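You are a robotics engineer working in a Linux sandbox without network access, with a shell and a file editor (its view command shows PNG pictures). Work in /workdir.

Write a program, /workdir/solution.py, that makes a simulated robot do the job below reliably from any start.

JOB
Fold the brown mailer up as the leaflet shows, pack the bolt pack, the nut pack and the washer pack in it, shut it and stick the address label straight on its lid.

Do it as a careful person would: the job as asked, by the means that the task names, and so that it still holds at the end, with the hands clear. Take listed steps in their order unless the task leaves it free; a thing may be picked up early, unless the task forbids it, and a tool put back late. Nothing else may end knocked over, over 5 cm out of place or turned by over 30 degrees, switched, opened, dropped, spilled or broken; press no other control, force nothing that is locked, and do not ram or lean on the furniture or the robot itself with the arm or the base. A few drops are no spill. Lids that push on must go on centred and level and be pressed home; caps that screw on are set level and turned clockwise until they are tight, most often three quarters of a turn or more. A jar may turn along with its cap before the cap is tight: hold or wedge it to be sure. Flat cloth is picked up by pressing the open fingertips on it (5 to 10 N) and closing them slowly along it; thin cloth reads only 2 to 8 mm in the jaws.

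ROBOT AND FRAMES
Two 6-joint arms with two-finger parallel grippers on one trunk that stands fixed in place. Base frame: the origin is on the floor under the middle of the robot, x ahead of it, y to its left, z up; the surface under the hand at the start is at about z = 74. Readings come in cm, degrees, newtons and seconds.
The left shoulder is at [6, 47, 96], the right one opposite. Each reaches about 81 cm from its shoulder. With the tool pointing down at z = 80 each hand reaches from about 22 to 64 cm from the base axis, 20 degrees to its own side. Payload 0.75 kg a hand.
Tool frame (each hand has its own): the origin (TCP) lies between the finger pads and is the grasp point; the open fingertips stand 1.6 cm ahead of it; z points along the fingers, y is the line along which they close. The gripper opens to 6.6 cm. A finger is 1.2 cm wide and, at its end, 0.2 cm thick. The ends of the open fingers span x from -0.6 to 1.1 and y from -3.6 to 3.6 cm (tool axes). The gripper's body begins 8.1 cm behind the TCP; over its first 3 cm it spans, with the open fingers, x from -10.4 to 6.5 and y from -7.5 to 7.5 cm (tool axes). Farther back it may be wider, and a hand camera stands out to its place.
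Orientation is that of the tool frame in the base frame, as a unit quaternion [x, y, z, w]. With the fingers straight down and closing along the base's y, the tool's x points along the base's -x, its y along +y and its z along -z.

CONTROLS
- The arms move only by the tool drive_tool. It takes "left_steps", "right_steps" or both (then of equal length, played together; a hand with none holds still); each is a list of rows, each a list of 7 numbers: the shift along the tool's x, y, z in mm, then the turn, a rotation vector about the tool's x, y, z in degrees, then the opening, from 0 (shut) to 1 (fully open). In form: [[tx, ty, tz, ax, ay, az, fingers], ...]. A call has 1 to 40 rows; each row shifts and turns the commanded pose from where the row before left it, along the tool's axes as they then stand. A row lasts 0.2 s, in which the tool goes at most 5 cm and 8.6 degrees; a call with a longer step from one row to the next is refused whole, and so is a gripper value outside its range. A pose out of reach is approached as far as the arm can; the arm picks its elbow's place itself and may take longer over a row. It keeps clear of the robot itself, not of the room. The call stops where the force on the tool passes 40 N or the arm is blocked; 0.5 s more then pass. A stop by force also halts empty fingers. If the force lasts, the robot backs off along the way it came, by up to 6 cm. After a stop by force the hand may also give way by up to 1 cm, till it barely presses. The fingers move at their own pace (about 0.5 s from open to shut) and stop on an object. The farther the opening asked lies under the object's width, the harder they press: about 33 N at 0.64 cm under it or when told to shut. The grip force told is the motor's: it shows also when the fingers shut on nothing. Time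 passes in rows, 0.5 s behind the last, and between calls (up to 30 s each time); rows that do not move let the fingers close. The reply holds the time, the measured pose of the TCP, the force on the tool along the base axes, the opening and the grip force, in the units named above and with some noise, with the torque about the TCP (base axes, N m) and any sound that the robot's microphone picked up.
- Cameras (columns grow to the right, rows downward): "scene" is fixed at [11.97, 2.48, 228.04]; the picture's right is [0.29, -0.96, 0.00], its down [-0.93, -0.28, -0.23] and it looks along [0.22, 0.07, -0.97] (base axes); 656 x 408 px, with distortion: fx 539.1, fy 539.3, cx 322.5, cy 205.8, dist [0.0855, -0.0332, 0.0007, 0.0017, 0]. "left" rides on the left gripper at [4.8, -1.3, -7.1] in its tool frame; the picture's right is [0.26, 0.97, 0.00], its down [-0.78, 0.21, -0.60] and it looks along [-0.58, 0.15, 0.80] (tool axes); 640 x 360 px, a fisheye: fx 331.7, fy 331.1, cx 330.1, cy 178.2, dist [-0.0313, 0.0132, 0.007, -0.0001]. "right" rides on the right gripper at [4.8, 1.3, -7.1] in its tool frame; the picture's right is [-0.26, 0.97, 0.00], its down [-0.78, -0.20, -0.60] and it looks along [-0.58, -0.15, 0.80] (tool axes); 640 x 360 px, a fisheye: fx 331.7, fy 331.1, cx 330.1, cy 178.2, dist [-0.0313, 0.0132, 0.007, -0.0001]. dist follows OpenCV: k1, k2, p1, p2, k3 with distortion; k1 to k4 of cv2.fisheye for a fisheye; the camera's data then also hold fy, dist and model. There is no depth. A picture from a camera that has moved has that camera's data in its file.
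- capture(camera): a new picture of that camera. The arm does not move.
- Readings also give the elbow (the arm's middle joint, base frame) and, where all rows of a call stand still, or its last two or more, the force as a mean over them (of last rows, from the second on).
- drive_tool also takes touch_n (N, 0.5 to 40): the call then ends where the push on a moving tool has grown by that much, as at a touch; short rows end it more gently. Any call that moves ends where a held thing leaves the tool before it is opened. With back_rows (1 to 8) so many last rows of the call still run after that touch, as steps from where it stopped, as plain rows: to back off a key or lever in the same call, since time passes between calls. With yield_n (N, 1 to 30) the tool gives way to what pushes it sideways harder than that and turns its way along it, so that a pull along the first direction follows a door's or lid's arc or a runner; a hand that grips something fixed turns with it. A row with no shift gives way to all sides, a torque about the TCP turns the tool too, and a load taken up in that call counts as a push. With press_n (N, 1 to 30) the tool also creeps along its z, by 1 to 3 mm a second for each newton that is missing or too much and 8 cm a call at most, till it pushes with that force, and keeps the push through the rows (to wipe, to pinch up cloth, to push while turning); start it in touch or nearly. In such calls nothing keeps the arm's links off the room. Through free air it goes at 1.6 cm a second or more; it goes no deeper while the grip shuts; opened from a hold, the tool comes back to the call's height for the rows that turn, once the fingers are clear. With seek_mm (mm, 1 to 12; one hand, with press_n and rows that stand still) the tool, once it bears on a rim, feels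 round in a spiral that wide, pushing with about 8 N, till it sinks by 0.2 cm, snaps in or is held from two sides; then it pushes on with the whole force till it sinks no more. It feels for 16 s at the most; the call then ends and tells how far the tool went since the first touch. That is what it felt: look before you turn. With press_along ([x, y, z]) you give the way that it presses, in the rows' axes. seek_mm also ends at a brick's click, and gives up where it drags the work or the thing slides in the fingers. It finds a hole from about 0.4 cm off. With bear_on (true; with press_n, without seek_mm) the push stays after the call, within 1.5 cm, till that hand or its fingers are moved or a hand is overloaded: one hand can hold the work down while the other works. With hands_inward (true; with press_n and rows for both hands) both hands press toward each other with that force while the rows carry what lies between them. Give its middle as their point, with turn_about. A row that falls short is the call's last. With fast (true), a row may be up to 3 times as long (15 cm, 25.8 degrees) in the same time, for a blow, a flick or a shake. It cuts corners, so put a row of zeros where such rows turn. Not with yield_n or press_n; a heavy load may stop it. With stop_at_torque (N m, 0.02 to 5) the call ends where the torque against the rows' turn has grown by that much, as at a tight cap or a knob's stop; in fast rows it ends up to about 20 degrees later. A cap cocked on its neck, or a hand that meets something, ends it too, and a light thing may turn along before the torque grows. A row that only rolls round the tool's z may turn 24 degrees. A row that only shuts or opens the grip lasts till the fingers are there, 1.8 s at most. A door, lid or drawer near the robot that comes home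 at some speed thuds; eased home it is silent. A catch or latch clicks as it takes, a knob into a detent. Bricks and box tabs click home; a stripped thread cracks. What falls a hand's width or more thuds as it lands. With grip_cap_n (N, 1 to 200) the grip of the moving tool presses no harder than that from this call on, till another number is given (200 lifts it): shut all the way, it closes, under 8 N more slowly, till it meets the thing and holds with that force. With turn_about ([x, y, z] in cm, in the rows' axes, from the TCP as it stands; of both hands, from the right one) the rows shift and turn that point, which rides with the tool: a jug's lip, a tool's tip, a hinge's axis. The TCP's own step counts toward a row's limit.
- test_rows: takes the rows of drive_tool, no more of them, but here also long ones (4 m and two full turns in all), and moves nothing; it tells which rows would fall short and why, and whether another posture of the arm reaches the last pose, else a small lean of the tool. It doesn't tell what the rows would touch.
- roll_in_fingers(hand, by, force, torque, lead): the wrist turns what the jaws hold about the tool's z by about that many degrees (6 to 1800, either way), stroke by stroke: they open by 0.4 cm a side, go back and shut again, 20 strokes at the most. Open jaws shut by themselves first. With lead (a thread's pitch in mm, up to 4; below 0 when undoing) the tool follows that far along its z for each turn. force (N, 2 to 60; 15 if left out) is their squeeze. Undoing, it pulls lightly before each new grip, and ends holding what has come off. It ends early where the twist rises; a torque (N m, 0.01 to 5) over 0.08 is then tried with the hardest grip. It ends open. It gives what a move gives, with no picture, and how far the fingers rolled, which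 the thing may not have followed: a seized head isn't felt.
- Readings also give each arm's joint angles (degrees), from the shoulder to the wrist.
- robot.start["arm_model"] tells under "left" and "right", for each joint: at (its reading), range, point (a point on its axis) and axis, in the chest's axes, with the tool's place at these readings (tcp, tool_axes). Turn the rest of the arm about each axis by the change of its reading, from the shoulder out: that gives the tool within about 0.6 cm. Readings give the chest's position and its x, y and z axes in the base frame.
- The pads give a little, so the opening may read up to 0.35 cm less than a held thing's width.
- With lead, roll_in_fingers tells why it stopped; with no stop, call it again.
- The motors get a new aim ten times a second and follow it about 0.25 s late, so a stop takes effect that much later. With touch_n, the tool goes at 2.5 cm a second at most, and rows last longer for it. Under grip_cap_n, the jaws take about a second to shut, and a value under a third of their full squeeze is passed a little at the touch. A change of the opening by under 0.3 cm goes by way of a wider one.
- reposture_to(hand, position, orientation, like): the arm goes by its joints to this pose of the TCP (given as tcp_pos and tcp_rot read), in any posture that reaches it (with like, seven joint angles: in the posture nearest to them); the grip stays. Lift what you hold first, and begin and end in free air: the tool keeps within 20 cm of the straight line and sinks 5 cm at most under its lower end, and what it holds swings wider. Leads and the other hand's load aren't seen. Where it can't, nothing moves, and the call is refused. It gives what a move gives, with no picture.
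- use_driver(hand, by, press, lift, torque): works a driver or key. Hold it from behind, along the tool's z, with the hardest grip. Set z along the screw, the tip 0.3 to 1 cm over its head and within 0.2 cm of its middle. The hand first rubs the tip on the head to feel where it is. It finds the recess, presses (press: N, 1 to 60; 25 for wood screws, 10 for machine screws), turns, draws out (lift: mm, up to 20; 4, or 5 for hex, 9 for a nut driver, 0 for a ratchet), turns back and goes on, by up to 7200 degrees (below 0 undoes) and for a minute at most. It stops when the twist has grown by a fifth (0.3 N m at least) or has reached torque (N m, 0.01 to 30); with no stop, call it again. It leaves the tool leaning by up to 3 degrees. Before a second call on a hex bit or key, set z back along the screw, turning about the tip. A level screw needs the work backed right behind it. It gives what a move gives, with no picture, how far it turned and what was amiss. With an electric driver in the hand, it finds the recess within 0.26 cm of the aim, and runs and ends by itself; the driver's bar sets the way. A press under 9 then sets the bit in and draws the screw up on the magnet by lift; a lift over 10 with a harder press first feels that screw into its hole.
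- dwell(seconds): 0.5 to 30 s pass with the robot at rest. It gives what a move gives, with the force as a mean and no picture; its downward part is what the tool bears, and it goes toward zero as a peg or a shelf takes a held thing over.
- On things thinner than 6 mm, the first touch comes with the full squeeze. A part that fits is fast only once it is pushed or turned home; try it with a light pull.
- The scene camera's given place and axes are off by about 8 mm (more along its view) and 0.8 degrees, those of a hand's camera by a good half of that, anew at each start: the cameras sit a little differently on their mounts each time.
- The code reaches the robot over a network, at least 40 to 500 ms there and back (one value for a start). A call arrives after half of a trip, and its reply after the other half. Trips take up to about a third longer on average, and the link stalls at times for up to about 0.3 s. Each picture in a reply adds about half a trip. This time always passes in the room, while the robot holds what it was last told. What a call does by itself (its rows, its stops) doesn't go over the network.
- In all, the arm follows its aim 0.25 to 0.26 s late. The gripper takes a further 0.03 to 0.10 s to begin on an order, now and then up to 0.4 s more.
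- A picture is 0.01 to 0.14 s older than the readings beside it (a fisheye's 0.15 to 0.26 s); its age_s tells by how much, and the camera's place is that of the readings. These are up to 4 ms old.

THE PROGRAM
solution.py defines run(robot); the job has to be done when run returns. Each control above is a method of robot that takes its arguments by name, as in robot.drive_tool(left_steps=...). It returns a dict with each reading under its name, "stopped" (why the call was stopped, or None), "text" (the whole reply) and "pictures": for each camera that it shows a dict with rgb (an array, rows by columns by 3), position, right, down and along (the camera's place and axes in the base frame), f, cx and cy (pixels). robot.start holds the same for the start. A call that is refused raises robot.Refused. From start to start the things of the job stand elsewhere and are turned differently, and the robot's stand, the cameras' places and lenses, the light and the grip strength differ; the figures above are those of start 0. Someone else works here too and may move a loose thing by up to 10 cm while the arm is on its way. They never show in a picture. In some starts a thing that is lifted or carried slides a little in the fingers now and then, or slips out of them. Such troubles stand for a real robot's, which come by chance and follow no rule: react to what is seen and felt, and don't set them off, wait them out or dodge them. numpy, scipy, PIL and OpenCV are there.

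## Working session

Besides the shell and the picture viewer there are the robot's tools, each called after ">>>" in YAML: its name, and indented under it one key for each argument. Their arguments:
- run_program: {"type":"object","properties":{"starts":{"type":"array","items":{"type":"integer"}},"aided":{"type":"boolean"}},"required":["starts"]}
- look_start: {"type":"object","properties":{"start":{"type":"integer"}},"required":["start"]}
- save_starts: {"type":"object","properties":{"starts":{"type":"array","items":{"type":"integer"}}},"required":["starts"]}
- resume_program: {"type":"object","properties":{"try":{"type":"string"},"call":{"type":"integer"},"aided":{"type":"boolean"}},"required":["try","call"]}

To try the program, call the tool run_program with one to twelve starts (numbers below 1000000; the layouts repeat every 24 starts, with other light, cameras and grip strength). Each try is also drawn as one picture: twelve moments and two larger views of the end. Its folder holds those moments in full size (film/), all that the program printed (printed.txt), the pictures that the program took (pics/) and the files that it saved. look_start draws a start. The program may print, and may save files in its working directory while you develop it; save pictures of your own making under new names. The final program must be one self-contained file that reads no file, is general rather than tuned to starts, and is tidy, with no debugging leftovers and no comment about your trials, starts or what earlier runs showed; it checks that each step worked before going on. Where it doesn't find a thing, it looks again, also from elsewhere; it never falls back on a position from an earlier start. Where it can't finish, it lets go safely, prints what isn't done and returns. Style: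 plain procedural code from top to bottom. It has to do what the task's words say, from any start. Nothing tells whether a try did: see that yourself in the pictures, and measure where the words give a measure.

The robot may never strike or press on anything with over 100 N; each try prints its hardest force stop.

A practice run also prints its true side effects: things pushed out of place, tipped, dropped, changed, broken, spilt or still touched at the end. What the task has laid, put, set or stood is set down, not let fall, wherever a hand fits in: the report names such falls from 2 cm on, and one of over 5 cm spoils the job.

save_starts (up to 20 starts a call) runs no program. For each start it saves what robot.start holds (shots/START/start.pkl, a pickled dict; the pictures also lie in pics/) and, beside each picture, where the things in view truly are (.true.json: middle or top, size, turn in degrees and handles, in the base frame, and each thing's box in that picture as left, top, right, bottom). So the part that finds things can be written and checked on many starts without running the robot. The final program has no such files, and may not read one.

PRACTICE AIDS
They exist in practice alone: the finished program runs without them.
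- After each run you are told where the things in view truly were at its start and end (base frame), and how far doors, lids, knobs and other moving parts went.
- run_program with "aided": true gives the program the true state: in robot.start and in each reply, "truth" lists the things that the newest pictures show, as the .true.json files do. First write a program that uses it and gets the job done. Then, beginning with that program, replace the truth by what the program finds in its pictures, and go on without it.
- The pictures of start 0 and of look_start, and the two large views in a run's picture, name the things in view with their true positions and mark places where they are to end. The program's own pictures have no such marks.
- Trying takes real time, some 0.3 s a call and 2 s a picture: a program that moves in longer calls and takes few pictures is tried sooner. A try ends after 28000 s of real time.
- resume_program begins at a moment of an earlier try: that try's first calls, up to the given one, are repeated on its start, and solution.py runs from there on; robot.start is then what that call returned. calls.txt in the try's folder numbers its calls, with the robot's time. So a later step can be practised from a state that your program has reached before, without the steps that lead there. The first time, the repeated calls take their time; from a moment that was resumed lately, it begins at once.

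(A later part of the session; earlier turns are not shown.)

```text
truly, parts that move: brown mailer right outer wall turns from 90 (shut) to 0 (open) degrees: -0 at the start, -0.1 to 90.5 on the way, 89.4 at the end; brown mailer right back ear turns from 90 (shut) to 0 (open) degrees: 0 at the start, 0 to 154 on the way, 89.4 at the end; brown mailer right wall top turns from 90 (shut) to 0 (open) degrees: -0 at the start, -0.1 to 98.5 on the way, 93.7 at the end; brown mailer right inner wall turns from 90 (shut) to 0 (open) degrees: 0 at the start, 0 to 109.1 on the way, 85.5 at the end; brown mailer back wall turns from 90 (shut) to 0 (open) degrees: -0 at the start, -0.1 to 129 on the way, 90.3 at the end; brown mailer right front ear turns from 90 (shut) to 0 (open) degrees: -0 at the start, -28.2 to 163.5 on the way, 89.5 at the end; brown mailer right lid wing turns from 90 (shut) to 0 (open) degrees: 0 at the start, -1.5 to 168.3 on the way, 97.7 at the end; brown mailer front wall turns from 90 (shut) to 0 (open) degrees: 0 at the start, 0 to 148.8 on the way, 84.8 at the end
The mailer is folded, packed, shut and labelled.

start 100: the program ran to its end; ended at 684 s after 392 calls; force stops 0; side effects: none; picture: runs/071_start100/film.png
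truly, at the start (base frame, cm): brown mailer middle [43.3, -5.8, 74.1], turned -162.0 degrees; bolt pack middle [51.0, 37.4, 75.0], turned -168.0 degrees; brown mailer inside top [43.4, -6.2, 74.3], turned -162.0 degrees; nut pack middle [36.6, 14.1, 74.9], turned -34.0 degrees; washer pack middle [54.1, 29.2, 74.9], turned 157.0 degrees; address label middle [53.2, -38.4, 81.5], turned -75.0 degrees; brown mailer right outer wall middle [32.7, -9.3, 74.1], turned to -0.0 degrees (shut 90.0, open 0.0); brown mailer right wall top middle [30.1, -10.2, 74.1], turned to -0.0 degrees (shut 90.0, open 0.0); brown mailer right inner wall middle [27.4, -11.0, 74.1], turned to -0.0 degrees (shut 90.0, open 0.0); brown mailer right front ear middle [31.0, -1.9, 74.1], turned to -0.0 degrees (shut 90.0, open 0.0); brown mailer right back ear middle [35.7, -16.2, 74.1], turned to 0.0 degrees (shut 90.0, open 0.0); brown mailer front wall middle [40.9, 1.4, 74.1], turned to 0.0 degrees (shut 90.0, open 0.0); brown mailer back wall middle [45.7, -13.1, 74.1], turned to -0.0 degrees (shut 90.0, open 0.0); brown mailer right lid wing middle [39.3, -23.2, 74.1], turned to 0.0 degrees (shut 90.0, open 0.0); brown mailer lid middle [48.0, -20.2, 74.1], turned to -0.0 degrees (shut 90.0, open 0.0); brown mailer left outer wall middle [53.9, -2.4, 74.1], turned to -0.0 degrees (shut 90.0, open 0.0)
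truly, at the end (base frame, cm): brown mailer middle [44.5, 1.7, 74.1], turned -91.0 degrees; bolt pack middle [45.9, 41.8, 75.0], turned -155.0 degrees; brown mailer inside top [44.9, 1.7, 74.3], turned -91.0 degrees; nut pack middle [37.4, 43.0, 74.9], turned 25.0 degrees; washer pack middle [56.0, 41.8, 74.9], turned 25.0 degrees; address label middle [53.2, -38.4, 81.5], turned -75.0 degrees; brown mailer left lid wing middle [49.8, 10.9, 84.2], turned to 1.2 degrees (shut 90.0, open 0.0); brown mailer right lid wing middle [49.4, -7.6, 84.2], turned to 0.1 degrees (shut 90.0, open 0.0); label feeder middle [57.5, -37.2, 77.7], turned -75.0 degrees; brown mailer left inner wall middle [44.8, 18.4, 74.3], turned to 1.1 degrees (shut 90.0, open 0.0); brown mailer left front ear middle [38.9, 12.3, 76.4], turned to -10.1 degrees (shut 90.0, open 0.0); brown mailer tuck flap middle [49.5, 1.6, 91.3], turned to 0.1 degrees (shut 90.0, open 0.0); brown mailer left wall top middle [44.8, 15.7, 74.2], turned to 1.0 degrees (shut 90.0, open 0.0); brown mailer right wall top middle [44.3, -6.5, 79.2], turned to 81.0 degrees (shut 90.0, open 0.0); brown mailer left back ear middle [49.8, 12.1, 76.5], turned to 1.1 degrees (shut 90.0, open 0.0); brown mailer left outer wall middle [44.7, 12.8, 74.2], turned to 0.5 degrees (shut 90.0, open 0.0)
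truly, parts that move: brown mailer right outer wall turns from 90 (shut) to 0 (open) degrees: -0 at the start, -0.1 to 90.5 on the way, 89.5 at the end; brown mailer right wall top turns from 90 (shut) to 0 (open) degrees: -0 at the start, -9.5 to 99 on the way, 81 at the end; brown mailer right inner wall turns from 90 (shut) to 0 (open) degrees: -0 at the start, -9.3 to 110.3 on the way, 98.1 at the end; brown mailer right front ear turns from 90 (shut) to 0 (open) degrees: -0 at the start, -27 to 161.1 on the way, 89.8 at the end; brown mailer right back ear turns from 90 (shut) to 0 (open) degrees: 0 at the start, 0 to 153.2 on the way, 89.4 at the end; brown mailer front wall turns from 90 (shut) to 0 (open) degrees: 0 at the start, -0.2 to 148.1 on the way, 82.4 at the end; brown mailer back wall turns from 90 (shut) to 0 (open) degrees: -0 at the start, -1.4 to 131.8 on the way, 89.8 at the end; brown mailer right lid wing turns from 90 (shut) to 0 (open) degrees: 0 at the start, -9.5 to 1.3 on the way, 0.1 at the end
Stopped (could not roll the right wall in). Not done: fold the tray, pack the packs, shut the mailer, stick the label on.

start 101: the program ran to its end; ended at 322 s after 199 calls; force stops 0; side effects: none; picture: runs/071_start101/film.png
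truly, at the start (base frame, cm): brown mailer middle [44.5, -6.4, 74.1], turned 84.0 degrees; bolt pack middle [34.4, 15.1, 75.0], turned -94.0 degrees; brown mailer inside top [44.1, -6.3, 74.3], turned 84.0 degrees; nut pack middle [53.5, 22.5, 74.9], turned -57.0 degrees; washer pack middle [41.8, 34.0, 74.9], turned 128.0 degrees; address label middle [40.7, -33.3, 81.5], turned -109.0 degrees; brown mailer right inner wall middle [46.2, 10.2, 74.1], turned to 0.0 degrees (shut 90.0, open 0.0); brown mailer right back ear middle [38.0, 4.8, 74.1], turned to 0.0 degrees (shut 90.0, open 0.0); brown mailer right wall top middle [45.9, 7.5, 74.1], turned to -0.0 degrees (shut 90.0, open 0.0); brown mailer left lid wing middle [28.3, -14.0, 74.1], turned to 0.0 degrees (shut 90.0, open 0.0); brown mailer left back ear middle [35.9, -16.0, 74.1], turned to 0.0 degrees (shut 90.0, open 0.0); brown mailer right lid wing middle [30.2, 4.4, 74.1], turned to 0.0 degrees (shut 90.0, open 0.0); brown mailer back wall middle [36.8, -5.6, 74.1], turned to -0.0 degrees (shut 90.0, open 0.0); brown mailer lid middle [29.4, -4.8, 74.1], turned to -0.0 degrees (shut 90.0, open 0.0); brown mailer right outer wall middle [45.6, 4.7, 74.1], turned to -0.0 degrees (shut 90.0, open 0.0); brown mailer left outer wall middle [43.3, -17.4, 74.1], turned to -0.0 degrees (shut 90.0, open 0.0)
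truly, at the end (base frame, cm): brown mailer middle [32.1, 0.6, 74.2], turned -53.0 degrees; bolt pack middle [36.9, 42.7, 75.0], turned -156.0 degrees; brown mailer inside top [32.4, 0.9, 74.3], turned -53.0 degrees; nut pack middle [56.3, 41.4, 74.9], turned -155.0 degrees; washer pack middle [46.0, 41.6, 74.9], turned 24.0 degrees; address label middle [40.7, -33.3, 81.5], turned -109.0 degrees; label feeder middle [44.9, -34.7, 77.7], turned -109.0 degrees; brown mailer left lid wing middle [38.6, 17.2, 74.2], turned to -0.0 degrees (shut 90.0, open 0.0); brown mailer right inner wall middle [42.2, -12.6, 74.2], turned to -0.0 degrees (shut 90.0, open 0.0); brown mailer left back ear middle [31.7, 13.5, 74.2], turned to 0.2 degrees (shut 90.0, open 0.0); brown mailer right front ear middle [32.5, -12.2, 74.1], turned to -0.0 degrees (shut 90.0, open 0.0); yellow refill tube middle [39.5, 56.7, 77.0], turned -76.0 degrees; brown mailer right wall top middle [40.5, -10.4, 74.2], turned to 0.0 degrees (shut 90.0, open 0.0); brown mailer tuck flap middle [49.8, 14.1, 74.2], turned to 0.1 degrees (shut 90.0, open 0.0); red refill tube middle [46.2, 56.5, 77.0], turned -73.0 degrees; brown mailer lid middle [44.1, 9.8, 74.2], turned to 0.0 degrees (shut 90.0, open 0.0)
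truly, parts that move: brown mailer right inner wall turns from 90 (shut) to 0 (open) degrees: 0 at the start, 0 to 0 on the way, -0 at the end; brown mailer right back ear turns from 90 (shut) to 0 (open) degrees: 0 at the start, 0 to 0.1 on the way, 0.1 at the end; brown mailer right wall top turns from 90 (shut) to 0 (open) degrees: -0 at the start, -0 to -0 on the way, 0 at the end; brown mailer left lid wing turns from 90 (shut) to 0 (open) degrees: 0 at the start, 0 to 0.1 on the way, -0 at the end; brown mailer left back ear turns from 90 (shut) to 0 (open) degrees: 0 at the start, 0 to 0.2 on the way, 0.2 at the end; brown mailer right lid wing turns from 90 (shut) to 0 (open) degrees: 0 at the start, -0.1 to 0.2 on the way, 0.2 at the end; brown mailer back wall turns from 90 (shut) to 0 (open) degrees: -0 at the start, -0 to -0 on the way, -0 at the end; brown mailer lid turns from 90 (shut) to 0 (open) degrees: -0 at the start, -0 to -0 on the way, 0 at the end
Stopped (could not slide the blank to its place). Not done: clear the table, fold the tray, pack the packs, shut the mailer, stick the label on.

start 102: the program ran to its end; ended at 541 s after 353 calls; force stops 0; side effects: none; picture: runs/071_start102/film.png
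truly, at the start (base frame, cm): brown mailer middle [40.5, -0.7, 74.1], turned 156.0 degrees; bolt pack middle [45.3, 17.8, 75.0], turned -157.0 degrees; brown mailer inside top [40.3, -1.1, 74.3], turned 156.0 degrees; nut pack middle [48.2, 33.0, 74.9], turned 88.0 degrees; washer pack middle [24.5, 18.6, 74.9], turned -90.0 degrees; address label middle [37.8, -34.1, 81.5], turned -122.0 degrees; brown mailer right back ear middle [27.9, -3.3, 74.1], turned to 0.0 degrees (shut 90.0, open 0.0); brown mailer right front ear middle [34.1, 10.4, 74.1], turned to -0.0 degrees (shut 90.0, open 0.0); brown mailer right lid wing middle [25.8, -10.8, 74.1], turned to 0.0 degrees (shut 90.0, open 0.0); brown mailer back wall middle [37.4, -7.7, 74.1], turned to -0.0 degrees (shut 90.0, open 0.0); brown mailer right outer wall middle [30.4, 3.8, 74.1], turned to -0.0 degrees (shut 90.0, open 0.0); brown mailer right wall top middle [27.8, 5.0, 74.1], turned to -0.0 degrees (shut 90.0, open 0.0); brown mailer lid middle [34.3, -14.6, 74.1], turned to -0.0 degrees (shut 90.0, open 0.0); brown mailer right inner wall middle [25.3, 6.1, 74.1], turned to 0.0 degrees (shut 90.0, open 0.0); brown mailer front wall middle [43.6, 6.2, 74.1], turned to 0.0 degrees (shut 90.0, open 0.0); brown mailer tuck flap middle [31.3, -21.0, 74.1], turned to -0.0 degrees (shut 90.0, open 0.0)
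truly, at the end (base frame, cm): brown mailer middle [33.7, 0.4, 74.1], turned 175.0 degrees; bolt pack middle [36.9, 43.0, 75.0], turned -156.0 degrees; brown mailer inside top [33.6, 0.0, 74.3], turned 175.0 degrees; nut pack middle [46.0, 42.0, 74.9], turned 24.0 degrees; washer pack middle [55.7, 41.9, 74.9], turned 29.0 degrees; address label middle [37.8, -34.1, 81.5], turned -122.0 degrees; label feeder middle [41.6, -36.5, 77.7], turned -122.0 degrees; brown mailer tuck flap middle [31.5, -21.7, 74.2], turned to 0.1 degrees (shut 90.0, open 0.0); brown mailer left lid wing middle [41.4, -15.6, 74.2], turned to 0.1 degrees (shut 90.0, open 0.0); brown mailer lid middle [32.2, -14.6, 74.2], turned to -0.0 degrees (shut 90.0, open 0.0); red refill tube middle [41.2, 56.6, 77.0], turned -73.0 degrees; yellow refill tube middle [34.5, 56.7, 77.0], turned -76.0 degrees; blue refill tube middle [48.3, 56.6, 77.0], turned -95.0 degrees; brown mailer right lid wing middle [23.0, -13.8, 74.2], turned to 0.2 degrees (shut 90.0, open 0.0); brown mailer front wall middle [34.4, 8.0, 74.2], turned to 0.3 degrees (shut 90.0, open 0.0); brown mailer left back ear middle [43.3, -8.0, 74.2], turned to 0.0 degrees (shut 90.0, open 0.0)
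truly, parts that move: brown mailer right back ear turns from 90 (shut) to 0 (open) degrees: 0 at the start, 0 to 0.2 on the way, 0.2 at the end; brown mailer right front ear turns from 90 (shut) to 0 (open) degrees: -0 at the start, -0 to 0.1 on the way, 0.1 at the end; brown mailer right lid wing turns from 90 (shut) to 0 (open) degrees: 0 at the start, 0 to 0.2 on the way, 0.2 at the end; brown mailer back wall turns from 90 (shut) to 0 (open) degrees: -0 at the start, -0 to -0 on the way, 0 at the end; brown mailer right outer wall turns from 90 (shut) to 0 (open) degrees: -0 at the start, -0 to 0.1 on the way, 0.1 at the end; brown mailer right wall top turns from 90 (shut) to 0 (open) degrees: -0 at the start, -0 to -0 on the way, -0 at the end; brown mailer lid turns from 90 (shut) to 0 (open) degrees: -0 at the start, -0 to -0 on the way, -0 at the end; brown mailer right inner wall turns from 90 (shut) to 0 (open) degrees: 0 at the start, 0 to 0 on the way, -0 at the end
check after "slide the blank to its place": the mailer was not found
check after "slide the blank to its place": the mailer was not found
slide the blank to its place: the mailer was not found
check after "slide the blank to its place": the mailer was not found
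check after "slide the blank to its place": the mailer was not found
slide the blank to its place: the mailer was not found
check after "slide the blank to its place": the mailer was not found
check after "slide the blank to its place": the mailer was not found
slide the blank to its place: the mailer was not found
check after "slide the blank to its place": the mailer was not found
check after "slide the blank to its place": the mailer was not found
slide the blank to its place: the mailer was not found
check after "slide the blank to its place": the mailer was not found
check after "slide the blank to its place": the mailer was not found
slide the blank to its place: the mailer was not found
check after "slide the blank to its place": the mailer was not found
check after "slide the blank to its place": the mailer was not found
slide the blank to its place: the mailer was not found
check after "slide the blank to its place": the mailer was not found
check after "slide the blank to its place": the mailer was not found
Stopped (could not slide the blank to its place). Not done: clear the table, fold the tray, pack the packs, shut the mailer, stick the label on.

start 104: the program ran to its end; ended at 402 s after 222 calls; force stops 0; side effects: none; picture: runs/071_start104/film.png
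truly, at the start (base frame, cm): brown mailer middle [42.7, -12.0, 74.1], turned 65.0 degrees; bolt pack middle [67.6, 17.8, 75.0], turned 44.0 degrees; brown mailer inside top [42.3, -11.8, 74.3], turned 65.0 degrees; nut pack middle [55.5, 13.5, 74.9], turned -89.0 degrees; washer pack middle [33.8, 14.6, 74.9], turned 121.0 degrees; address label middle [57.9, -39.0, 81.5], turned -90.0 degrees; brown mailer left back ear middle [31.5, -18.3, 74.1], turned to 0.0 degrees (shut 90.0, open 0.0); brown mailer left lid wing middle [25.0, -14.0, 74.1], turned to 0.0 degrees (shut 90.0, open 0.0); brown mailer back wall middle [35.7, -8.8, 74.1], turned to -0.0 degrees (shut 90.0, open 0.0); brown mailer right lid wing middle [32.7, 2.8, 74.1], turned to 0.0 degrees (shut 90.0, open 0.0); brown mailer left outer wall middle [38.0, -22.1, 74.1], turned to -0.0 degrees (shut 90.0, open 0.0); brown mailer lid middle [28.9, -5.6, 74.1], turned to -0.0 degrees (shut 90.0, open 0.0); brown mailer left wall top middle [36.8, -24.6, 74.1], turned to 0.0 degrees (shut 90.0, open 0.0); brown mailer right back ear middle [40.3, 0.6, 74.1], turned to 0.0 degrees (shut 90.0, open 0.0); brown mailer left inner wall middle [35.7, -27.1, 74.1], turned to 0.0 degrees (shut 90.0, open 0.0); brown mailer tuck flap middle [22.5, -2.6, 74.1], turned to -0.0 degrees (shut 90.0, open 0.0)
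truly, at the end (base frame, cm): brown mailer middle [40.2, 0.2, 74.2], turned -86.0 degrees; bolt pack middle [45.8, 41.8, 75.0], turned 25.0 degrees; brown mailer inside top [40.6, 0.3, 74.3], turned -86.0 degrees; nut pack middle [36.9, 42.9, 74.9], turned -155.0 degrees; washer pack middle [55.8, 41.8, 74.9], turned 25.0 degrees; address label middle [57.9, -39.0, 81.5], turned -90.0 degrees; brown mailer left inner wall middle [39.0, 16.9, 74.2], turned to 0.0 degrees (shut 90.0, open 0.0); brown mailer right inner wall middle [41.4, -16.4, 74.2], turned to 0.1 degrees (shut 90.0, open 0.0); brown mailer left wall top middle [39.2, 14.1, 74.2], turned to -0.0 degrees (shut 90.0, open 0.0); brown mailer right wall top middle [41.2, -13.7, 74.2], turned to -0.1 degrees (shut 90.0, open 0.0); brown mailer left outer wall middle [39.4, 11.3, 74.2], turned to 0.0 degrees (shut 90.0, open 0.0); label feeder middle [62.4, -39.0, 77.7], turned -90.0 degrees; brown mailer right outer wall middle [41.0, -10.8, 74.2], turned to 0.0 degrees (shut 90.0, open 0.0); brown mailer right front ear middle [33.5, -10.7, 74.2], turned to 0.0 degrees (shut 90.0, open 0.0); yellow refill tube middle [44.5, 56.7, 77.0], turned -76.0 degrees; brown mailer left front ear middle [31.9, 10.1, 74.2], turned to 0.2 degrees (shut 90.0, open 0.0)
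truly, parts that move: brown mailer left back ear turns from 90 (shut) to 0 (open) degrees: 0 at the start, 0 to 0.2 on the way, 0.2 at the end; brown mailer left lid wing turns from 90 (shut) to 0 (open) degrees: 0 at the start, -1.1 to 0.1 on the way, 0.1 at the end; brown mailer back wall turns from 90 (shut) to 0 (open) degrees: -0 at the start, -0 to -0 on the way, 0 at the end; brown mailer right lid wing turns from 90 (shut) to 0 (open) degrees: 0 at the start, 0 to 0.2 on the way, 0.2 at the end; brown mailer left outer wall turns from 90 (shut) to 0 (open) degrees: -0 at the start, -0 to -0 on the way, 0 at the end; brown mailer lid turns from 90 (shut) to 0 (open) degrees: -0 at the start, -0.6 to -0 on the way, 0 at the end; brown mailer left wall top turns from 90 (shut) to 0 (open) degrees: 0 at the start, -0.1 to 0.2 on the way, -0 at the end; brown mailer right back ear turns from 90 (shut) to 0 (open) degrees: 0 at the start, 0 to 0.2 on the way, 0.2 at the end
Stopped (could not slide the blank to its place). Not done: clear the table, fold the tray, pack the packs, shut the mailer, stick the label on.

start 105: the program ran to its end; ended at 1262 s after 601 calls; force stops 0; side effects: none; picture: runs/071_start105/film.png
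truly, at the start (base frame, cm): brown mailer middle [35.3, -9.4, 74.1], turned -79.0 degrees; bolt pack middle [49.6, 14.9, 75.0], turned 52.0 degrees; brown mailer inside top [35.7, -9.3, 74.3], turned -79.0 degrees; nut pack middle [39.8, 17.0, 74.9], turned -108.0 degrees; washer pack middle [52.6, 25.6, 74.9], turned -7.0 degrees; address label middle [45.0, -28.2, 81.5], turned -118.0 degrees; brown mailer left inner wall middle [32.3, 7.0, 74.1], turned to 0.0 degrees (shut 90.0, open 0.0); brown mailer left wall top middle [32.8, 4.3, 74.1], turned to -0.0 degrees (shut 90.0, open 0.0); brown mailer left outer wall middle [33.3, 1.5, 74.1], turned to -0.0 degrees (shut 90.0, open 0.0); brown mailer left back ear middle [40.8, 2.3, 74.1], turned to 0.0 degrees (shut 90.0, open 0.0); brown mailer left front ear middle [26.0, -0.5, 74.1], turned to -0.0 degrees (shut 90.0, open 0.0); brown mailer right front ear middle [29.8, -21.1, 74.1], turned to -0.0 degrees (shut 90.0, open 0.0); brown mailer right outer wall middle [37.3, -20.3, 74.1], turned to -0.0 degrees (shut 90.0, open 0.0); brown mailer front wall middle [27.8, -10.8, 74.1], turned to 0.0 degrees (shut 90.0, open 0.0); brown mailer left lid wing middle [48.6, 2.5, 74.1], turned to 0.0 degrees (shut 90.0, open 0.0); brown mailer right wall top middle [37.9, -23.1, 74.1], turned to -0.0 degrees (shut 90.0, open 0.0)
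truly, at the end (base frame, cm): brown mailer middle [43.9, 3.0, 74.1], turned -91.0 degrees; bolt pack middle [44.5, 5.9, 75.3], turned -2.0 degrees; nut pack middle [44.5, 0.3, 75.2], turned 178.0 degrees; washer pack middle [44.5, 5.5, 77.2], turned -2.0 degrees; address label middle [45.0, -28.2, 81.5], turned -118.0 degrees; label feeder middle [48.9, -30.3, 77.7], turned -118.0 degrees; brown mailer left wall top middle [44.1, 11.3, 79.2], turned to 85.8 degrees (shut 90.0, open 0.0); brown mailer left lid wing middle [43.8, 10.3, 78.6], turned to 95.7 degrees (shut 90.0, open 0.0); brown mailer left front ear middle [41.0, 11.3, 76.7], turned to 89.4 degrees (shut 90.0, open 0.0); brown mailer left outer wall middle [44.1, 11.6, 76.7], turned to 89.4 degrees (shut 90.0, open 0.0); brown mailer left inner wall middle [44.1, 10.9, 76.8], turned to 93.4 degrees (shut 90.0, open 0.0); yellow refill tube middle [39.5, 56.7, 77.0], turned -76.0 degrees; red refill tube middle [46.2, 56.5, 77.0], turned -73.0 degrees; brown mailer right wall top middle [43.8, -5.3, 79.1], turned to 93.8 degrees (shut 90.0, open 0.0); brown mailer lid middle [44.2, 3.0, 80.4], turned to 75.6 degrees (shut 90.0, open 0.0); brown mailer tuck flap middle [39.1, 3.1, 79.4], turned to 96.9 degrees (shut 90.0, open 0.0)
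truly, parts that move: brown mailer left inner wall turns from 90 (shut) to 0 (open) degrees: 0 at the start, 0 to 110 on the way, 93.4 at the end; brown mailer left wall top turns from 90 (shut) to 0 (open) degrees: -0 at the start, -0.1 to 98.5 on the way, 85.8 at the end; brown mailer left outer wall turns from 90 (shut) to 0 (open) degrees: -0 at the start, -1.2 to 89.9 on the way, 89.4 at the end; brown mailer left back ear turns from 90 (shut) to 0 (open) degrees: 0 at the start, -1.7 to 146.3 on the way, 89.4 at the end; brown mailer left front ear turns from 90 (shut) to 0 (open) degrees: -0 at the start, -27 to 151.2 on the way, 89.4 at the end; brown mailer right front ear turns from 90 (shut) to 0 (open) degrees: -0 at the start, -27 to 164.7 on the way, 89.4 at the end; brown mailer right outer wall turns from 90 (shut) to 0 (open) degrees: -0 at the start, -0 to 90.6 on the way, 89.4 at the end; brown mailer front wall turns from 90 (shut) to 0 (open) degrees: 0 at the start, 0 to 148 on the way, 85.4 at the end
Stopped (could not shut the lid). Not done: shut the mailer, stick the label on.

start 107: the program ran to its end; ended at 1022 s after 546 calls; force stops 0; side effects: none; picture: runs/071_start107/film.png
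truly, at the start (base frame, cm): brown mailer middle [30.1, 2.2, 74.1], turned -82.0 degrees; bolt pack middle [46.0, 26.0, 75.0], turned 56.0 degrees; brown mailer inside top [30.5, 2.3, 74.3], turned -82.0 degrees; nut pack middle [60.7, 34.5, 74.9], turned 49.0 degrees; washer pack middle [49.6, 16.9, 74.9], turned -40.0 degrees; address label middle [43.7, -35.5, 81.5], turned -99.0 degrees; brown mailer right back ear middle [39.0, -7.1, 74.1], turned to 0.0 degrees (shut 90.0, open 0.0); brown mailer right outer wall middle [31.7, -8.8, 74.1], turned to -0.0 degrees (shut 90.0, open 0.0); brown mailer right wall top middle [32.1, -11.6, 74.1], turned to -0.0 degrees (shut 90.0, open 0.0); brown mailer back wall middle [37.7, 3.3, 74.1], turned to -0.0 degrees (shut 90.0, open 0.0); brown mailer right inner wall middle [32.5, -14.3, 74.1], turned to 0.0 degrees (shut 90.0, open 0.0); brown mailer right lid wing middle [46.5, -4.7, 74.1], turned to 0.0 degrees (shut 90.0, open 0.0); brown mailer right front ear middle [24.1, -9.2, 74.1], turned to -0.0 degrees (shut 90.0, open 0.0); brown mailer lid middle [45.1, 4.4, 74.1], turned to -0.0 degrees (shut 90.0, open 0.0); brown mailer front wall middle [22.5, 1.1, 74.1], turned to 0.0 degrees (shut 90.0, open 0.0); brown mailer left back ear middle [36.0, 13.7, 74.1], turned to 0.0 degrees (shut 90.0, open 0.0)
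truly, at the end (base frame, cm): brown mailer middle [43.0, 2.7, 74.1], turned -93.0 degrees; bolt pack middle [43.7, 6.3, 75.3], turned -6.0 degrees; nut pack middle [43.3, 0.3, 75.2], turned -4.0 degrees; washer pack middle [43.6, 5.8, 77.2], turned 176.0 degrees; address label middle [43.7, -35.5, 81.5], turned -99.0 degrees; label feeder middle [48.2, -36.2, 77.7], turned -99.0 degrees; brown mailer left wall top middle [43.4, 10.9, 79.2], turned to 85.8 degrees (shut 90.0, open 0.0); brown mailer left lid wing middle [43.0, 10.0, 78.3], turned to 95.8 degrees (shut 90.0, open 0.0); brown mailer left front ear middle [40.3, 11.1, 76.7], turned to 89.4 degrees (shut 90.0, open 0.0); brown mailer left outer wall middle [43.4, 11.3, 76.7], turned to 89.4 degrees (shut 90.0, open 0.0); brown mailer left inner wall middle [43.4, 10.6, 76.8], turned to 93.3 degrees (shut 90.0, open 0.0); brown mailer right wall top middle [42.6, -5.6, 79.1], turned to 94.0 degrees (shut 90.0, open 0.0); brown mailer right lid wing middle [42.3, -4.5, 78.4], turned to 96.5 degrees (shut 90.0, open 0.0); brown mailer lid middle [43.1, 2.7, 80.1], turned to 78.0 degrees (shut 90.0, open 0.0); brown mailer right outer wall middle [42.5, -5.9, 76.7], turned to 89.4 degrees (shut 90.0, open 0.0); brown mailer tuck flap middle [38.1, 2.9, 78.9], turned to 96.7 degrees (shut 90.0, open 0.0)
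truly, parts that move: brown mailer right back ear turns from 90 (shut) to 0 (open) degrees: 0 at the start, 0 to 152.8 on the way, 89.4 at the end; brown mailer right outer wall turns from 90 (shut) to 0 (open) degrees: -0 at the start, -0.2 to 90.5 on the way, 89.4 at the end; brown mailer right wall top turns from 90 (shut) to 0 (open) degrees: -0 at the start, -0.3 to 98.9 on the way, 94 at the end; brown mailer back wall turns from 90 (shut) to 0 (open) degrees: -0 at the start, -0 to 130 on the way, 91.3 at the end; brown mailer right inner wall turns from 90 (shut) to 0 (open) degrees: 0 at the start, 0 to 109.3 on the way, 85.2 at the end; brown mailer right lid wing turns from 90 (shut) to 0 (open) degrees: 0 at the start, -1.3 to 167.1 on the way, 96.5 at the end; brown mailer right front ear turns from 90 (shut) to 0 (open) degrees: -0 at the start, -26.2 to 167.5 on the way, 89.4 at the end; brown mailer lid turns from 90 (shut) to 0 (open) degrees: -0 at the start, -0.8 to 91.4 on the way, 78 at the end
Stopped (could not shut the lid). Not done: shut the mailer, stick the label on.

start 109: the program ran to its end; ended at 924 s after 553 calls; force stops 0; side effects: none; picture: runs/071_start109/film.png
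truly, at the start (base frame, cm): brown mailer middle [37.6, -4.2, 74.1], turned -65.0 degrees; bolt pack middle [46.7, 17.8, 75.0], turned 123.0 degrees; brown mailer inside top [38.0, -4.0, 74.3], turned -65.0 degrees; nut pack middle [34.1, 33.1, 74.9], turned -129.0 degrees; washer pack middle [43.4, 35.8, 74.9], turned -35.0 degrees; address label middle [44.9, -34.0, 81.5], turned -123.0 degrees; brown mailer right front ear middle [35.2, -16.9, 74.1], turned to -0.0 degrees (shut 90.0, open 0.0); brown mailer front wall middle [30.7, -7.4, 74.1], turned to 0.0 degrees (shut 90.0, open 0.0); brown mailer right outer wall middle [42.3, -14.3, 74.1], turned to -0.0 degrees (shut 90.0, open 0.0); brown mailer right wall top middle [43.5, -16.9, 74.1], turned to -0.0 degrees (shut 90.0, open 0.0); brown mailer left inner wall middle [30.7, 10.9, 74.1], turned to 0.0 degrees (shut 90.0, open 0.0); brown mailer left back ear middle [40.1, 8.4, 74.1], turned to 0.0 degrees (shut 90.0, open 0.0); brown mailer left wall top middle [31.8, 8.4, 74.1], turned to -0.0 degrees (shut 90.0, open 0.0); brown mailer right inner wall middle [44.6, -19.4, 74.1], turned to 0.0 degrees (shut 90.0, open 0.0); brown mailer left lid wing middle [47.6, 10.5, 74.1], turned to 0.0 degrees (shut 90.0, open 0.0); brown mailer left outer wall middle [33.0, 5.9, 74.1], turned to -0.0 degrees (shut 90.0, open 0.0)
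truly, at the end (base frame, cm): address label middle [44.2, 0.9, 79.1], turned -89.0 degrees; label feeder middle [48.7, -36.5, 77.7], turned -123.0 degrees; brown mailer left wall top middle [44.1, 9.2, 79.2], turned to 83.5 degrees (shut 90.0, open 0.0); brown mailer right wall top middle [44.0, -7.4, 79.1], turned to 94.0 degrees (shut 90.0, open 0.0); brown mailer left outer wall middle [44.1, 9.5, 76.7], turned to 89.5 degrees (shut 90.0, open 0.0); brown mailer left inner wall middle [44.1, 8.8, 76.8], turned to 95.6 degrees (shut 90.0, open 0.0); brown mailer left lid wing middle [44.1, 8.1, 77.1], turned to 96.7 degrees (shut 90.0, open 0.0); brown mailer right outer wall middle [44.0, -7.7, 76.7], turned to 89.4 degrees (shut 90.0, open 0.0); brown mailer right inner wall middle [44.0, -7.0, 76.7], turned to 85.1 degrees (shut 90.0, open 0.0); brown mailer right lid wing middle [44.1, -6.3, 77.1], turned to 97.4 degrees (shut 90.0, open 0.0); red refill tube middle [41.2, 61.6, 77.0], turned -73.0 degrees; yellow refill tube middle [34.5, 61.7, 77.0], turned -76.0 degrees; brown mailer lid middle [44.1, 0.9, 78.9], turned to 91.6 degrees (shut 90.0, open 0.0); blue refill tube middle [48.3, 61.6, 77.0], turned -95.0 degrees; brown mailer front wall middle [38.8, 0.9, 76.6], turned to 87.1 degrees (shut 90.0, open 0.0); brown mailer tuck flap middle [39.2, 0.9, 76.5], turned to 87.8 degrees (shut 90.0, open 0.0)
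truly, parts that move: brown mailer right front ear turns from 90 (shut) to 0 (open) degrees: -0 at the start, -25.6 to 158.6 on the way, 89.4 at the end; brown mailer front wall turns from 90 (shut) to 0 (open) degrees: 0 at the start, 0 to 147.6 on the way, 87.1 at the end; brown mailer right outer wall turns from 90 (shut) to 0 (open) degrees: -0 at the start, -0 to 90.5 on the way, 89.4 at the end; brown mailer right wall top turns from 90 (shut) to 0 (open) degrees: -0 at the start, -0.1 to 98.5 on the way, 94 at the end; brown mailer left inner wall turns from 90 (shut) to 0 (open) degrees: 0 at the start, 0 to 109.7 on the way, 95.6 at the end; brown mailer left back ear turns from 90 (shut) to 0 (open) degrees: 0 at the start, -4.6 to 146.5 on the way, 89.4 at the end; brown mailer left wall top turns from 90 (shut) to 0 (open) degrees: -0 at the start, -0.1 to 98.4 on the way, 83.5 at the end; brown mailer right inner wall turns from 90 (shut) to 0 (open) degrees: 0 at the start, 0 to 109.4 on the way, 85.1 at the end
The mailer is folded, packed, shut and labelled.

start 112: the program ran to its end; ended at 290 s after 198 calls; force stops 0; side effects: none; picture: runs/071_start112/film.png
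truly, at the start (base frame, cm): brown mailer middle [37.9, -5.6, 74.1], turned -114.0 degrees; bolt pack middle [33.3, 39.1, 75.0], turned -14.0 degrees; brown mailer inside top [38.2, -5.8, 74.3], turned -114.0 degrees; nut pack middle [24.6, 8.7, 74.9], turned 101.0 degrees; washer pack middle [55.6, 19.3, 74.9], turned -156.0 degrees; address label middle [34.9, -39.3, 81.5], turned -69.0 degrees; brown mailer right outer wall middle [33.3, -15.7, 74.1], turned to -0.0 degrees (shut 90.0, open 0.0); brown mailer right front ear middle [26.7, -12.0, 74.1], turned to -0.0 degrees (shut 90.0, open 0.0); brown mailer right wall top middle [32.1, -18.3, 74.1], turned to -0.0 degrees (shut 90.0, open 0.0); brown mailer right inner wall middle [31.0, -20.8, 74.1], turned to 0.0 degrees (shut 90.0, open 0.0); brown mailer front wall middle [30.9, -2.4, 74.1], turned to 0.0 degrees (shut 90.0, open 0.0); brown mailer right back ear middle [40.4, -18.2, 74.1], turned to 0.0 degrees (shut 90.0, open 0.0); brown mailer back wall middle [44.9, -8.8, 74.1], turned to -0.0 degrees (shut 90.0, open 0.0); brown mailer right lid wing middle [47.9, -20.3, 74.1], turned to 0.0 degrees (shut 90.0, open 0.0); brown mailer lid middle [51.7, -11.8, 74.1], turned to -0.0 degrees (shut 90.0, open 0.0); brown mailer left outer wall middle [42.5, 4.5, 74.1], turned to -0.0 degrees (shut 90.0, open 0.0)
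truly, at the end (base frame, cm): brown mailer middle [32.8, -2.4, 74.1], turned -80.0 degrees; bolt pack middle [33.3, 39.1, 75.0], turned -14.0 degrees; brown mailer inside top [33.2, -2.3, 74.3], turned -80.0 degrees; nut pack middle [56.3, 41.6, 74.9], turned 20.0 degrees; washer pack middle [45.7, 41.6, 74.9], turned -157.0 degrees; address label middle [34.9, -39.3, 81.5], turned -69.0 degrees; label feeder middle [39.1, -37.7, 77.7], turned -69.0 degrees; brown mailer right inner wall middle [35.6, -18.8, 74.2], turned to 0.1 degrees (shut 90.0, open 0.0); brown mailer right wall top middle [35.1, -16.1, 74.2], turned to -0.2 degrees (shut 90.0, open 0.0); brown mailer right outer wall middle [34.6, -13.3, 74.2], turned to 0.0 degrees (shut 90.0, open 0.0); brown mailer left inner wall middle [30.0, 14.1, 74.2], turned to 0.0 degrees (shut 90.0, open 0.0); brown mailer right back ear middle [41.9, -11.5, 74.2], turned to 0.0 degrees (shut 90.0, open 0.0); brown mailer right front ear middle [27.1, -14.0, 74.2], turned to 0.0 degrees (shut 90.0, open 0.0); brown mailer left wall top middle [30.5, 11.4, 74.2], turned to -0.0 degrees (shut 90.0, open 0.0); brown mailer left back ear middle [38.5, 9.2, 74.2], turned to 0.0 degrees (shut 90.0, open 0.0); brown mailer left lid wing middle [46.3, 9.2, 74.2], turned to 0.0 degrees (shut 90.0, open 0.0)
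truly, parts that move: brown mailer right outer wall turns from 90 (shut) to 0 (open) degrees: -0 at the start, -0.1 to 0.1 on the way, 0 at the end; brown mailer right front ear turns from 90 (shut) to 0 (open) degrees: -0 at the start, -0 to -0 on the way, 0 at the end; brown mailer right wall top turns from 90 (shut) to 0 (open) degrees: -0 at the start, -0.2 to -0 on the way, -0.2 at the end; brown mailer right inner wall turns from 90 (shut) to 0 (open) degrees: 0 at the start, 0 to 0.2 on the way, 0.1 at the end; brown mailer front wall turns from 90 (shut) to 0 (open) degrees: 0 at the start, 0 to 0 on the way, 0 at the end; brown mailer right back ear turns from 90 (shut) to 0 (open) degrees: 0 at the start, 0 to 0 on the way, 0 at the end; brown mailer back wall turns from 90 (shut) to 0 (open) degrees: -0 at the start, -0 to -0 on the way, 0 at the end; brown mailer right lid wing turns from 90 (shut) to 0 (open) degrees: 0 at the start, 0 to 0 on the way, 0 at the end
Stopped (could not slide the blank to its place). Not done: clear the table, fold the tray, pack the packs, shut the mailer, stick the label on.

start 113: the program ran to its end; ended at 282 s after 213 calls; force stops 0; side effects: none; picture: runs/071_start113/film.png
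truly, at the start (base frame, cm): brown mailer middle [29.2, -4.2, 74.1], turned -71.0 degrees; bolt pack middle [37.5, 22.4, 75.0], turned -145.0 degrees; brown mailer inside top [29.6, -4.1, 74.3], turned -71.0 degrees; nut pack middle [56.3, 9.7, 74.9], turned 99.0 degrees; washer pack middle [37.3, 34.4, 74.9], turned -177.0 degrees; address label middle [29.6, -31.6, 81.5], turned -107.0 degrees; brown mailer left lid wing middle [40.6, 9.5, 74.1], turned to 0.0 degrees (shut 90.0, open 0.0); brown mailer right outer wall middle [32.9, -14.7, 74.1], turned to -0.0 degrees (shut 90.0, open 0.0); brown mailer right wall top middle [33.8, -17.4, 74.1], turned to -0.0 degrees (shut 90.0, open 0.0); brown mailer right back ear middle [39.7, -11.6, 74.1], turned to 0.0 degrees (shut 90.0, open 0.0); brown mailer right inner wall middle [34.7, -20.0, 74.1], turned to 0.0 degrees (shut 90.0, open 0.0); brown mailer right front ear middle [25.5, -16.6, 74.1], turned to -0.0 degrees (shut 90.0, open 0.0); brown mailer left back ear middle [32.9, 8.1, 74.1], turned to 0.0 degrees (shut 90.0, open 0.0); brown mailer back wall middle [36.5, -1.7, 74.1], turned to -0.0 degrees (shut 90.0, open 0.0); brown mailer front wall middle [22.0, -6.7, 74.1], turned to 0.0 degrees (shut 90.0, open 0.0); brown mailer right lid wing middle [46.7, -8.0, 74.1], turned to 0.0 degrees (shut 90.0, open 0.0)
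truly, at the end (base frame, cm): brown mailer middle [33.6, -2.2, 74.2], turned -77.0 degrees; bolt pack middle [55.3, 41.7, 75.0], turned -154.0 degrees; brown mailer inside top [34.0, -2.1, 74.3], turned -77.0 degrees; nut pack middle [36.1, 42.8, 74.9], turned 25.0 degrees; washer pack middle [45.3, 41.8, 74.9], turned -154.0 degrees; address label middle [29.6, -31.6, 81.5], turned -107.0 degrees; label feeder middle [33.9, -32.9, 77.7], turned -107.0 degrees; brown mailer right inner wall middle [37.2, -18.5, 74.2], turned to 0.2 degrees (shut 90.0, open 0.0); brown mailer right wall top middle [36.6, -15.8, 74.2], turned to -0.2 degrees (shut 90.0, open 0.0); brown mailer right outer wall middle [36.0, -13.0, 74.2], turned to 0.0 degrees (shut 90.0, open 0.0); brown mailer left inner wall middle [29.9, 14.1, 74.1], turned to 0.1 degrees (shut 90.0, open 0.0); brown mailer right front ear middle [28.5, -14.1, 74.2], turned to 0.0 degrees (shut 90.0, open 0.0); brown mailer left wall top middle [30.5, 11.4, 74.2], turned to -0.1 degrees (shut 90.0, open 0.0); brown mailer right back ear middle [43.2, -10.8, 74.2], turned to 0.0 degrees (shut 90.0, open 0.0); brown mailer left back ear middle [38.6, 9.6, 74.2], turned to 0.0 degrees (shut 90.0, open 0.0); brown mailer left lid wing middle [46.4, 10.1, 74.2], turned to 0.1 degrees (shut 90.0, open 0.0)
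truly, parts that move: brown mailer left lid wing turns from 90 (shut) to 0 (open) degrees: 0 at the start, 0 to 0.1 on the way, 0.1 at the end; brown mailer right outer wall turns from 90 (shut) to 0 (open) degrees: -0 at the start, -0 to -0 on the way, 0 at the end; brown mailer right wall top turns from 90 (shut) to 0 (open) degrees: -0 at the start, -0.2 to -0 on the way, -0.2 at the end; brown mailer right back ear turns from 90 (shut) to 0 (open) degrees: 0 at the start, 0 to 0 on the way, 0 at the end; brown mailer right inner wall turns from 90 (shut) to 0 (open) degrees: 0 at the start, 0 to 0.2 on the way, 0.2 at the end; brown mailer right front ear turns from 90 (shut) to 0 (open) degrees: -0 at the start, -0 to -0 on the way, 0 at the end; brown mailer left back ear turns from 90 (shut) to 0 (open) degrees: 0 at the start, 0 to 0 on the way, 0 at the end; brown mailer back wall turns from 90 (shut) to 0 (open) degrees: -0 at the start, -0 to -0 on the way, -0 at the end
Stopped (could not slide the blank to its place). Not done: clear the table, fold the tray, pack the packs, shut the mailer, stick the label on.
```

```bash
cd /workdir; for s in 97 113; do echo == $s; grep -E "stroke|slid | on l|inspect|first place" runs/071_start$s/out.txt | head -14 | cut -c1-150; done
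```

```text
== 97
first place [ 39.28  -0.5  -80.  ]
stroke 7 7 [30.35  9.03 76.  ] [ 26.6 -23.6  76. ]
100 t166 on l lag[-0.1  0.2 -0.1] F[0 2 9] g0.00 r lag[-0.3 -0.2 -0.1] F[-1 -1 10] g0.00 | ([28.0, -7.3, 74.1], -96.0, 0) lfe=-0 lbe=0 low=-0 lwt=0 li
101 t170 slid l lag[ 0.9  1.1 -0.1] F[ 1 -4  1] g0.00 r lag[ 0.7 -0.3 -0.1] F[-8 -6  3] g0.00 | ([31.4, -1.4, 74.2], -103.0, 0) bw=-0 l=0 lfe=0 lbe=0 
   inspect 107 [ 31.7  -1.2 256.9] q0.99 err[0.  0.1 0.4] {}
   inspect 110 [ 31.7  -1.2 256.8] q0.98 err[-0.   0.1  0.3] {}
stroke 5 5 [35.67 14.78 76.  ] [ 28.07 -17.21  76.  ]
116 t194 on l lag[-0.1  0.1 -0.1] F[-2  3 10] g0.00 r lag[-0.2 -0.3 -0.2] F[-1 -2  8] g0.00 | ([31.4, -1.3, 74.2], -103.0, 0) lfe=0 lbe=0 low=-0 lwt=-
117 t198 slid l lag[ 0.5  0.6 -0.1] F[-7  7  6] g0.00 r lag[ 0.8 -0.8 -0.1] F[-8 -6  2] g0.00 | ([33.3, -0.4, 74.2], -100.0, 0) lfe=0 lbe=0 low=-0 lwt
   inspect 123 [  33.7   -0.4 -100.1] q0.95 err[0.  0.1 0.5] {}
   inspect 126 [  33.7   -0.4 -100.1] q0.96 err[0.  0.1 0.4] {}
stroke 5 5 [36.77 15.82 76.  ] [ 30.91 -16.53  76.  ]
132 t222 on l lag[-0.1  0.1 -0.1] F[-4  5 10] g0.00 r lag[-0.2 -0.3 -0.2] F[ 0 -2  9] g0.00 | ([33.3, -0.5, 74.2], -100.0, 0) lfe=0 lbe=0 low=-0 lwt=-
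133 t225 slid l lag[-0.4 -0.3 -0.1] F[-2  4  6] g0.00 r lag[ 1.1 -0.8 -0.3] F[-8 -5  3] g0.00 | ([33.8, -1.1, 74.2], -97.0, 0) lfe=0 lbe=0 low=-0 lwt=
== 113
first place [ 36.52  -1.3  -70.  ]
stroke 5 5 [24.84 11.84 75.99] [ 35.46 -19.7   76.  ]
105 t140 on l lag[-0.1  0.2 -0.1] F[ 2 -1  6] g0.00 r lag[-0.2 -0.2 -0.2] F[ 0  0 10] g0.00 | ([29.2, -4.2, 74.2], -71.0, 0) lfe=-0 lbe=0 low=-0 lwt=-
106 t143 slid l lag[ 0.6  0.6 -0.2] F[-7  4  7] g0.00 r lag[ 0.6 -0.3  0. ] F[-9 -6  2] g0.00 | ([32.2, -2.3, 74.2], -81.0, 0) lfe=0 lbe=0 low=-0 lwt=
   inspect 112 [ 32.9  -2.  278.8] q0.90 err[-0.   0.2 -0.1] {}
   inspect 115 [ 33.   -2.  278.8] q0.89 err[ 0.   0.2 -0.1] {}
stroke 4 4 [30.56 14.22 76.  ] [ 35.65 -18.26  76.  ]
121 t162 on l lag[-0.2  0.3 -0.2] F[0 0 8] g0.00 r lag[-0.2 -0.2 -0.2] F[-1 -1  8] g0.00 | ([32.2, -2.3, 74.2], -81.0, 0) lfe=0 lbe=0 low=-0 lwt=-0 li
122 t164 slid l lag[ 0.1  0.2 -0.2] F[-7  7  4] g0.00 r lag[ 0.7 -0.5 -0. ] F[-10  -7   3] g0.00 | ([32.9, -2.5, 74.2], -80.0, 0) lfe=0 lbe=0 low=-0 l
   inspect 128 [ 33.6  -2.2 -80.8] q0.89 err[-0.   0.2 -0.4] {}
   inspect 131 [ 33.6  -2.2 -80.8] q0.89 err[ 0.   0.2 -0.4] {}
stroke 4 4 [31.13 13.99 76.  ] [ 36.46 -18.46  76.  ]
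137 t183 on l lag[-0.2  0.3 -0.2] F[0 1 7] g0.00 r lag[-0.2 -0.2 -0.2] F[1 2 8] g0.00 | ([32.9, -2.5, 74.2], -80.0, 0) lfe=0 lbe=0 low=-0 lwt=-0 liw=0
138 t185 slid l lag[-0.   0.2 -0.2] F[ 3 -3 -1] g0.00 r lag[ 0.6 -0.6  0. ] F[-7 -6  3] g0.00 | ([33.0, -2.4, 74.2], -80.0, 0) lfe=0 lbe=0 low=-0 lwt=
```

```bash
cd /workdir; for s in 96 107 109; do echo == $s; sed -n '/DONE turn the right wing in/,$p' runs/071_start$s/out.txt | grep -E "lid |entered|home|inspect" | head -7 | sed 's/lfe=[^ ]* //;s/lbe=[^ ]* //;s/low=[^ ]* //;s/lwt=[^ ]* //;s/liw=[^ ]* //;s/rfe=[^ ]* //;s/rbe=[^ ]* //;s/row=[^ ]* //;s/rwt=[^ ]* //;s/riw=[^ ]*//' | cut -c1-190; done; echo == 100; sed -n '/DONE raise the right wall/,$p' runs/071_start100/out.txt | grep -E "click|pressed|inspect|SETB" | head -9 | cut -c1-190
```

```text
== 96
503 t839 lid r lag[0.6 0.3 0.3] F[-1 -1  6] g2.44 l lag[-0.2  0.1 -0. ] F[ 2 -1 10] g0.26 | ([44.3, 1.1, 74.1], -93.0, 0) fw=87 l=26 tf=131 llw=95 rlw=98
509 t851 entered r lag[0.4 0.8 0.2] F[0 1 6] g2.58 | ([44.1, 1.4, 74.1], -94.0, 0) fw=86 l=68 tf=138 llw=95 rlw=98 
510 t854 home r lag[0.7 0.6 0.3] F[-4 -4 14] g5.80 | ([44.0, 1.4, 74.1], -94.0, 0) fw=86 bw=92 l=91 tf=88 rlw=98 
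   inspect 519 [ 43.2   1.6 -93.8] q0.95 err[-0.  -0.   0.1] {'lid': (76, 75), 'back': (91, '?')}
   inspect 522 [ 43.3   1.6 -94. ] q0.98 err[-0.  -0.  -0.1] {'lid': (76, 75), 'back': (91, '?')}
530 t885 home r lag[ 0.1 -0.   0.3] F[ -7 -10  22] g5.74 | ([44.1, 1.6, 74.1], -94.0, 0) fw=86 l=91 tf=88 rlw=98 
   inspect 539 [ 43.3   1.9 -94. ] q1.00 err[-0.1  0.1 -0.1] {'lid': (84, 84), 'back': (92, '?')}
== 107
469 t885 lid r lag[0.4 0.  1. ] F[0 0 8] g1.70 l lag[ 0.2 -0.2  0. ] F[ 0  2 16] g0.26 | ([43.5, 1.9, 74.1], -88.0, 0) fw=90 l=30 tf=124 llw=96 rlw=97
475 t898 entered r lag[-0.1  0.2  0.1] F[1 1 6] g2.00 | ([42.5, 1.7, 74.1], -93.0, 0) fw=85 l=71 tf=152 llw=96 rlw=97 
476 t901 home r lag[ 0.2 -0.1  0.3] F[-5 -7 17] g5.77 | ([42.5, 1.9, 74.1], -93.0, 0) fw=85 bw=92 l=91 tf=88 rlw=97 
   inspect 485 [ 41.8   1.7 -92.7] q0.97 err[-0.3  0.   0.3] {'lid': (76, 76), 'back': (91, '?')}
   inspect 488 [ 41.8   1.6 -92.5] q0.98 err[-0.3 -0.1  0.4] {'lid': (76, 76), 'back': (91, '?')}
495 t936 home r lag[ 0.1 -0.2  0.2] F[ -7 -10  21] g5.77 | ([42.7, 2.1, 74.1], -93.0, 0) fw=85 l=91 tf=88 rlw=97 
   inspect 504 [ 42.3   2.  -93.2] q0.98 err[ 0.   0.1 -0.4] {'lid': (79, 78), 'back': (91, '?')}
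== 109
492 t812 lid r lag[0.3 0.2 0.8] F[-1 -2  9] g2.27 l lag[-0.1  0.   0. ] F[ 0 -1 10] g0.23 | ([43.8, 1.2, 74.1], -89.0, 0) fw=88 l=28 tf=120 llw=97 rlw=98
497 t822 entered r lag[-0.3  0.1 -0. ] F[2 3 4] g2.50 | ([43.9, 1.0, 74.1], -90.0, 0) fw=87 l=74 tf=120 llw=97 rlw=98 
498 t825 home r lag[ 0.3 -0.1  0.2] F[-7 -9 18] g5.75 | ([43.9, 1.0, 74.1], -90.0, 0) fw=87 l=91 tf=88 rlw=98 
   inspect 507 [ 44.    1.4 -91.6] q0.99 err[ 0.   0.1 -0.5] {'lid': (91, 92), 'back': (91, '?')}
507 t838 DONE shut the lid  | ([43.9, 1.0, 74.1], -90.0, 0) fw=87 l=92 tf=88 llw=97 rwt=94
CHECK shut_the_lid call 507 t 837.6
   label on lid 1.0 [ -0.15  -0.1  179.81]
== 100
   >> 349 ['heard: click']
349 t590 pressed r lag[ 0.2 -0.   0.4] F[ -6 -10  17] g0.89 l lag[0.1 0.1 0. ] F[ 4 -1  5] g0.22 | ([44.8, 1.7, 74.1], -90.0, 0) bw=90 lbe=-0 llw=1 low=1 lwt=1 rfe=89 rbe=90 row=90 rwt=81 ri
   inspect 354 [ 44.8   1.9 -89.5] q0.90 err[-0.2  0.   0.3] {'right outer': (89, '?'), 'right top': (-14, '?'), 'right inner': (59, '?')}
   inspect 357 [ 44.8   1.9 -89.5] q0.91 err[-0.1  0.   0.2] {'right outer': (89, '?'), 'right top': (-4, '?'), 'right inner': (13, '?')}
365 t625 pressed r lag[ 0.1 -0.1  0.3] F[-6 -9 17] g0.93 l lag[0.  0.1 0. ] F[0 0 6] g0.22 | ([44.7, 1.7, 74.1], -90.0, 0) bw=90 lbe=-0 llw=1 low=1 lwt=1 rfe=90 rbe=90 row=90 rwt=82 riw=98
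   inspect 370 [ 44.6   1.9 -90.1] q0.91 err[-0.2  0.   0.7] {'right outer': (89, '?'), 'right top': (-16, '?'), 'right inner': (71, '?')}
   inspect 373 [ 44.4   1.9 -90.2] q0.92 err[-0.3  0.   0.5] {'right outer': (88, '?'), 'right top': (-2, '?'), 'right inner': (12, '?')}
381 t661 pressed r lag[ 0.1 -0.1  0.3] F[ -6 -11  19] g0.89 l lag[-0.   0.1  0. ] F[0 0 6] g0.22 | ([44.5, 1.7, 74.1], -91.0, 0) bw=90 lbe=1 llw=1 low=0 lwt=1 rfe=89 rbe=89 row=90 rwt=82 riw
   inspect 386 [ 44.5   1.9 -90.2] q0.84 err[-0.1  0.1  0.7] {'right outer': (89, '?'), 'right top': (-12, '?'), 'right inner': (64, '?')}
```

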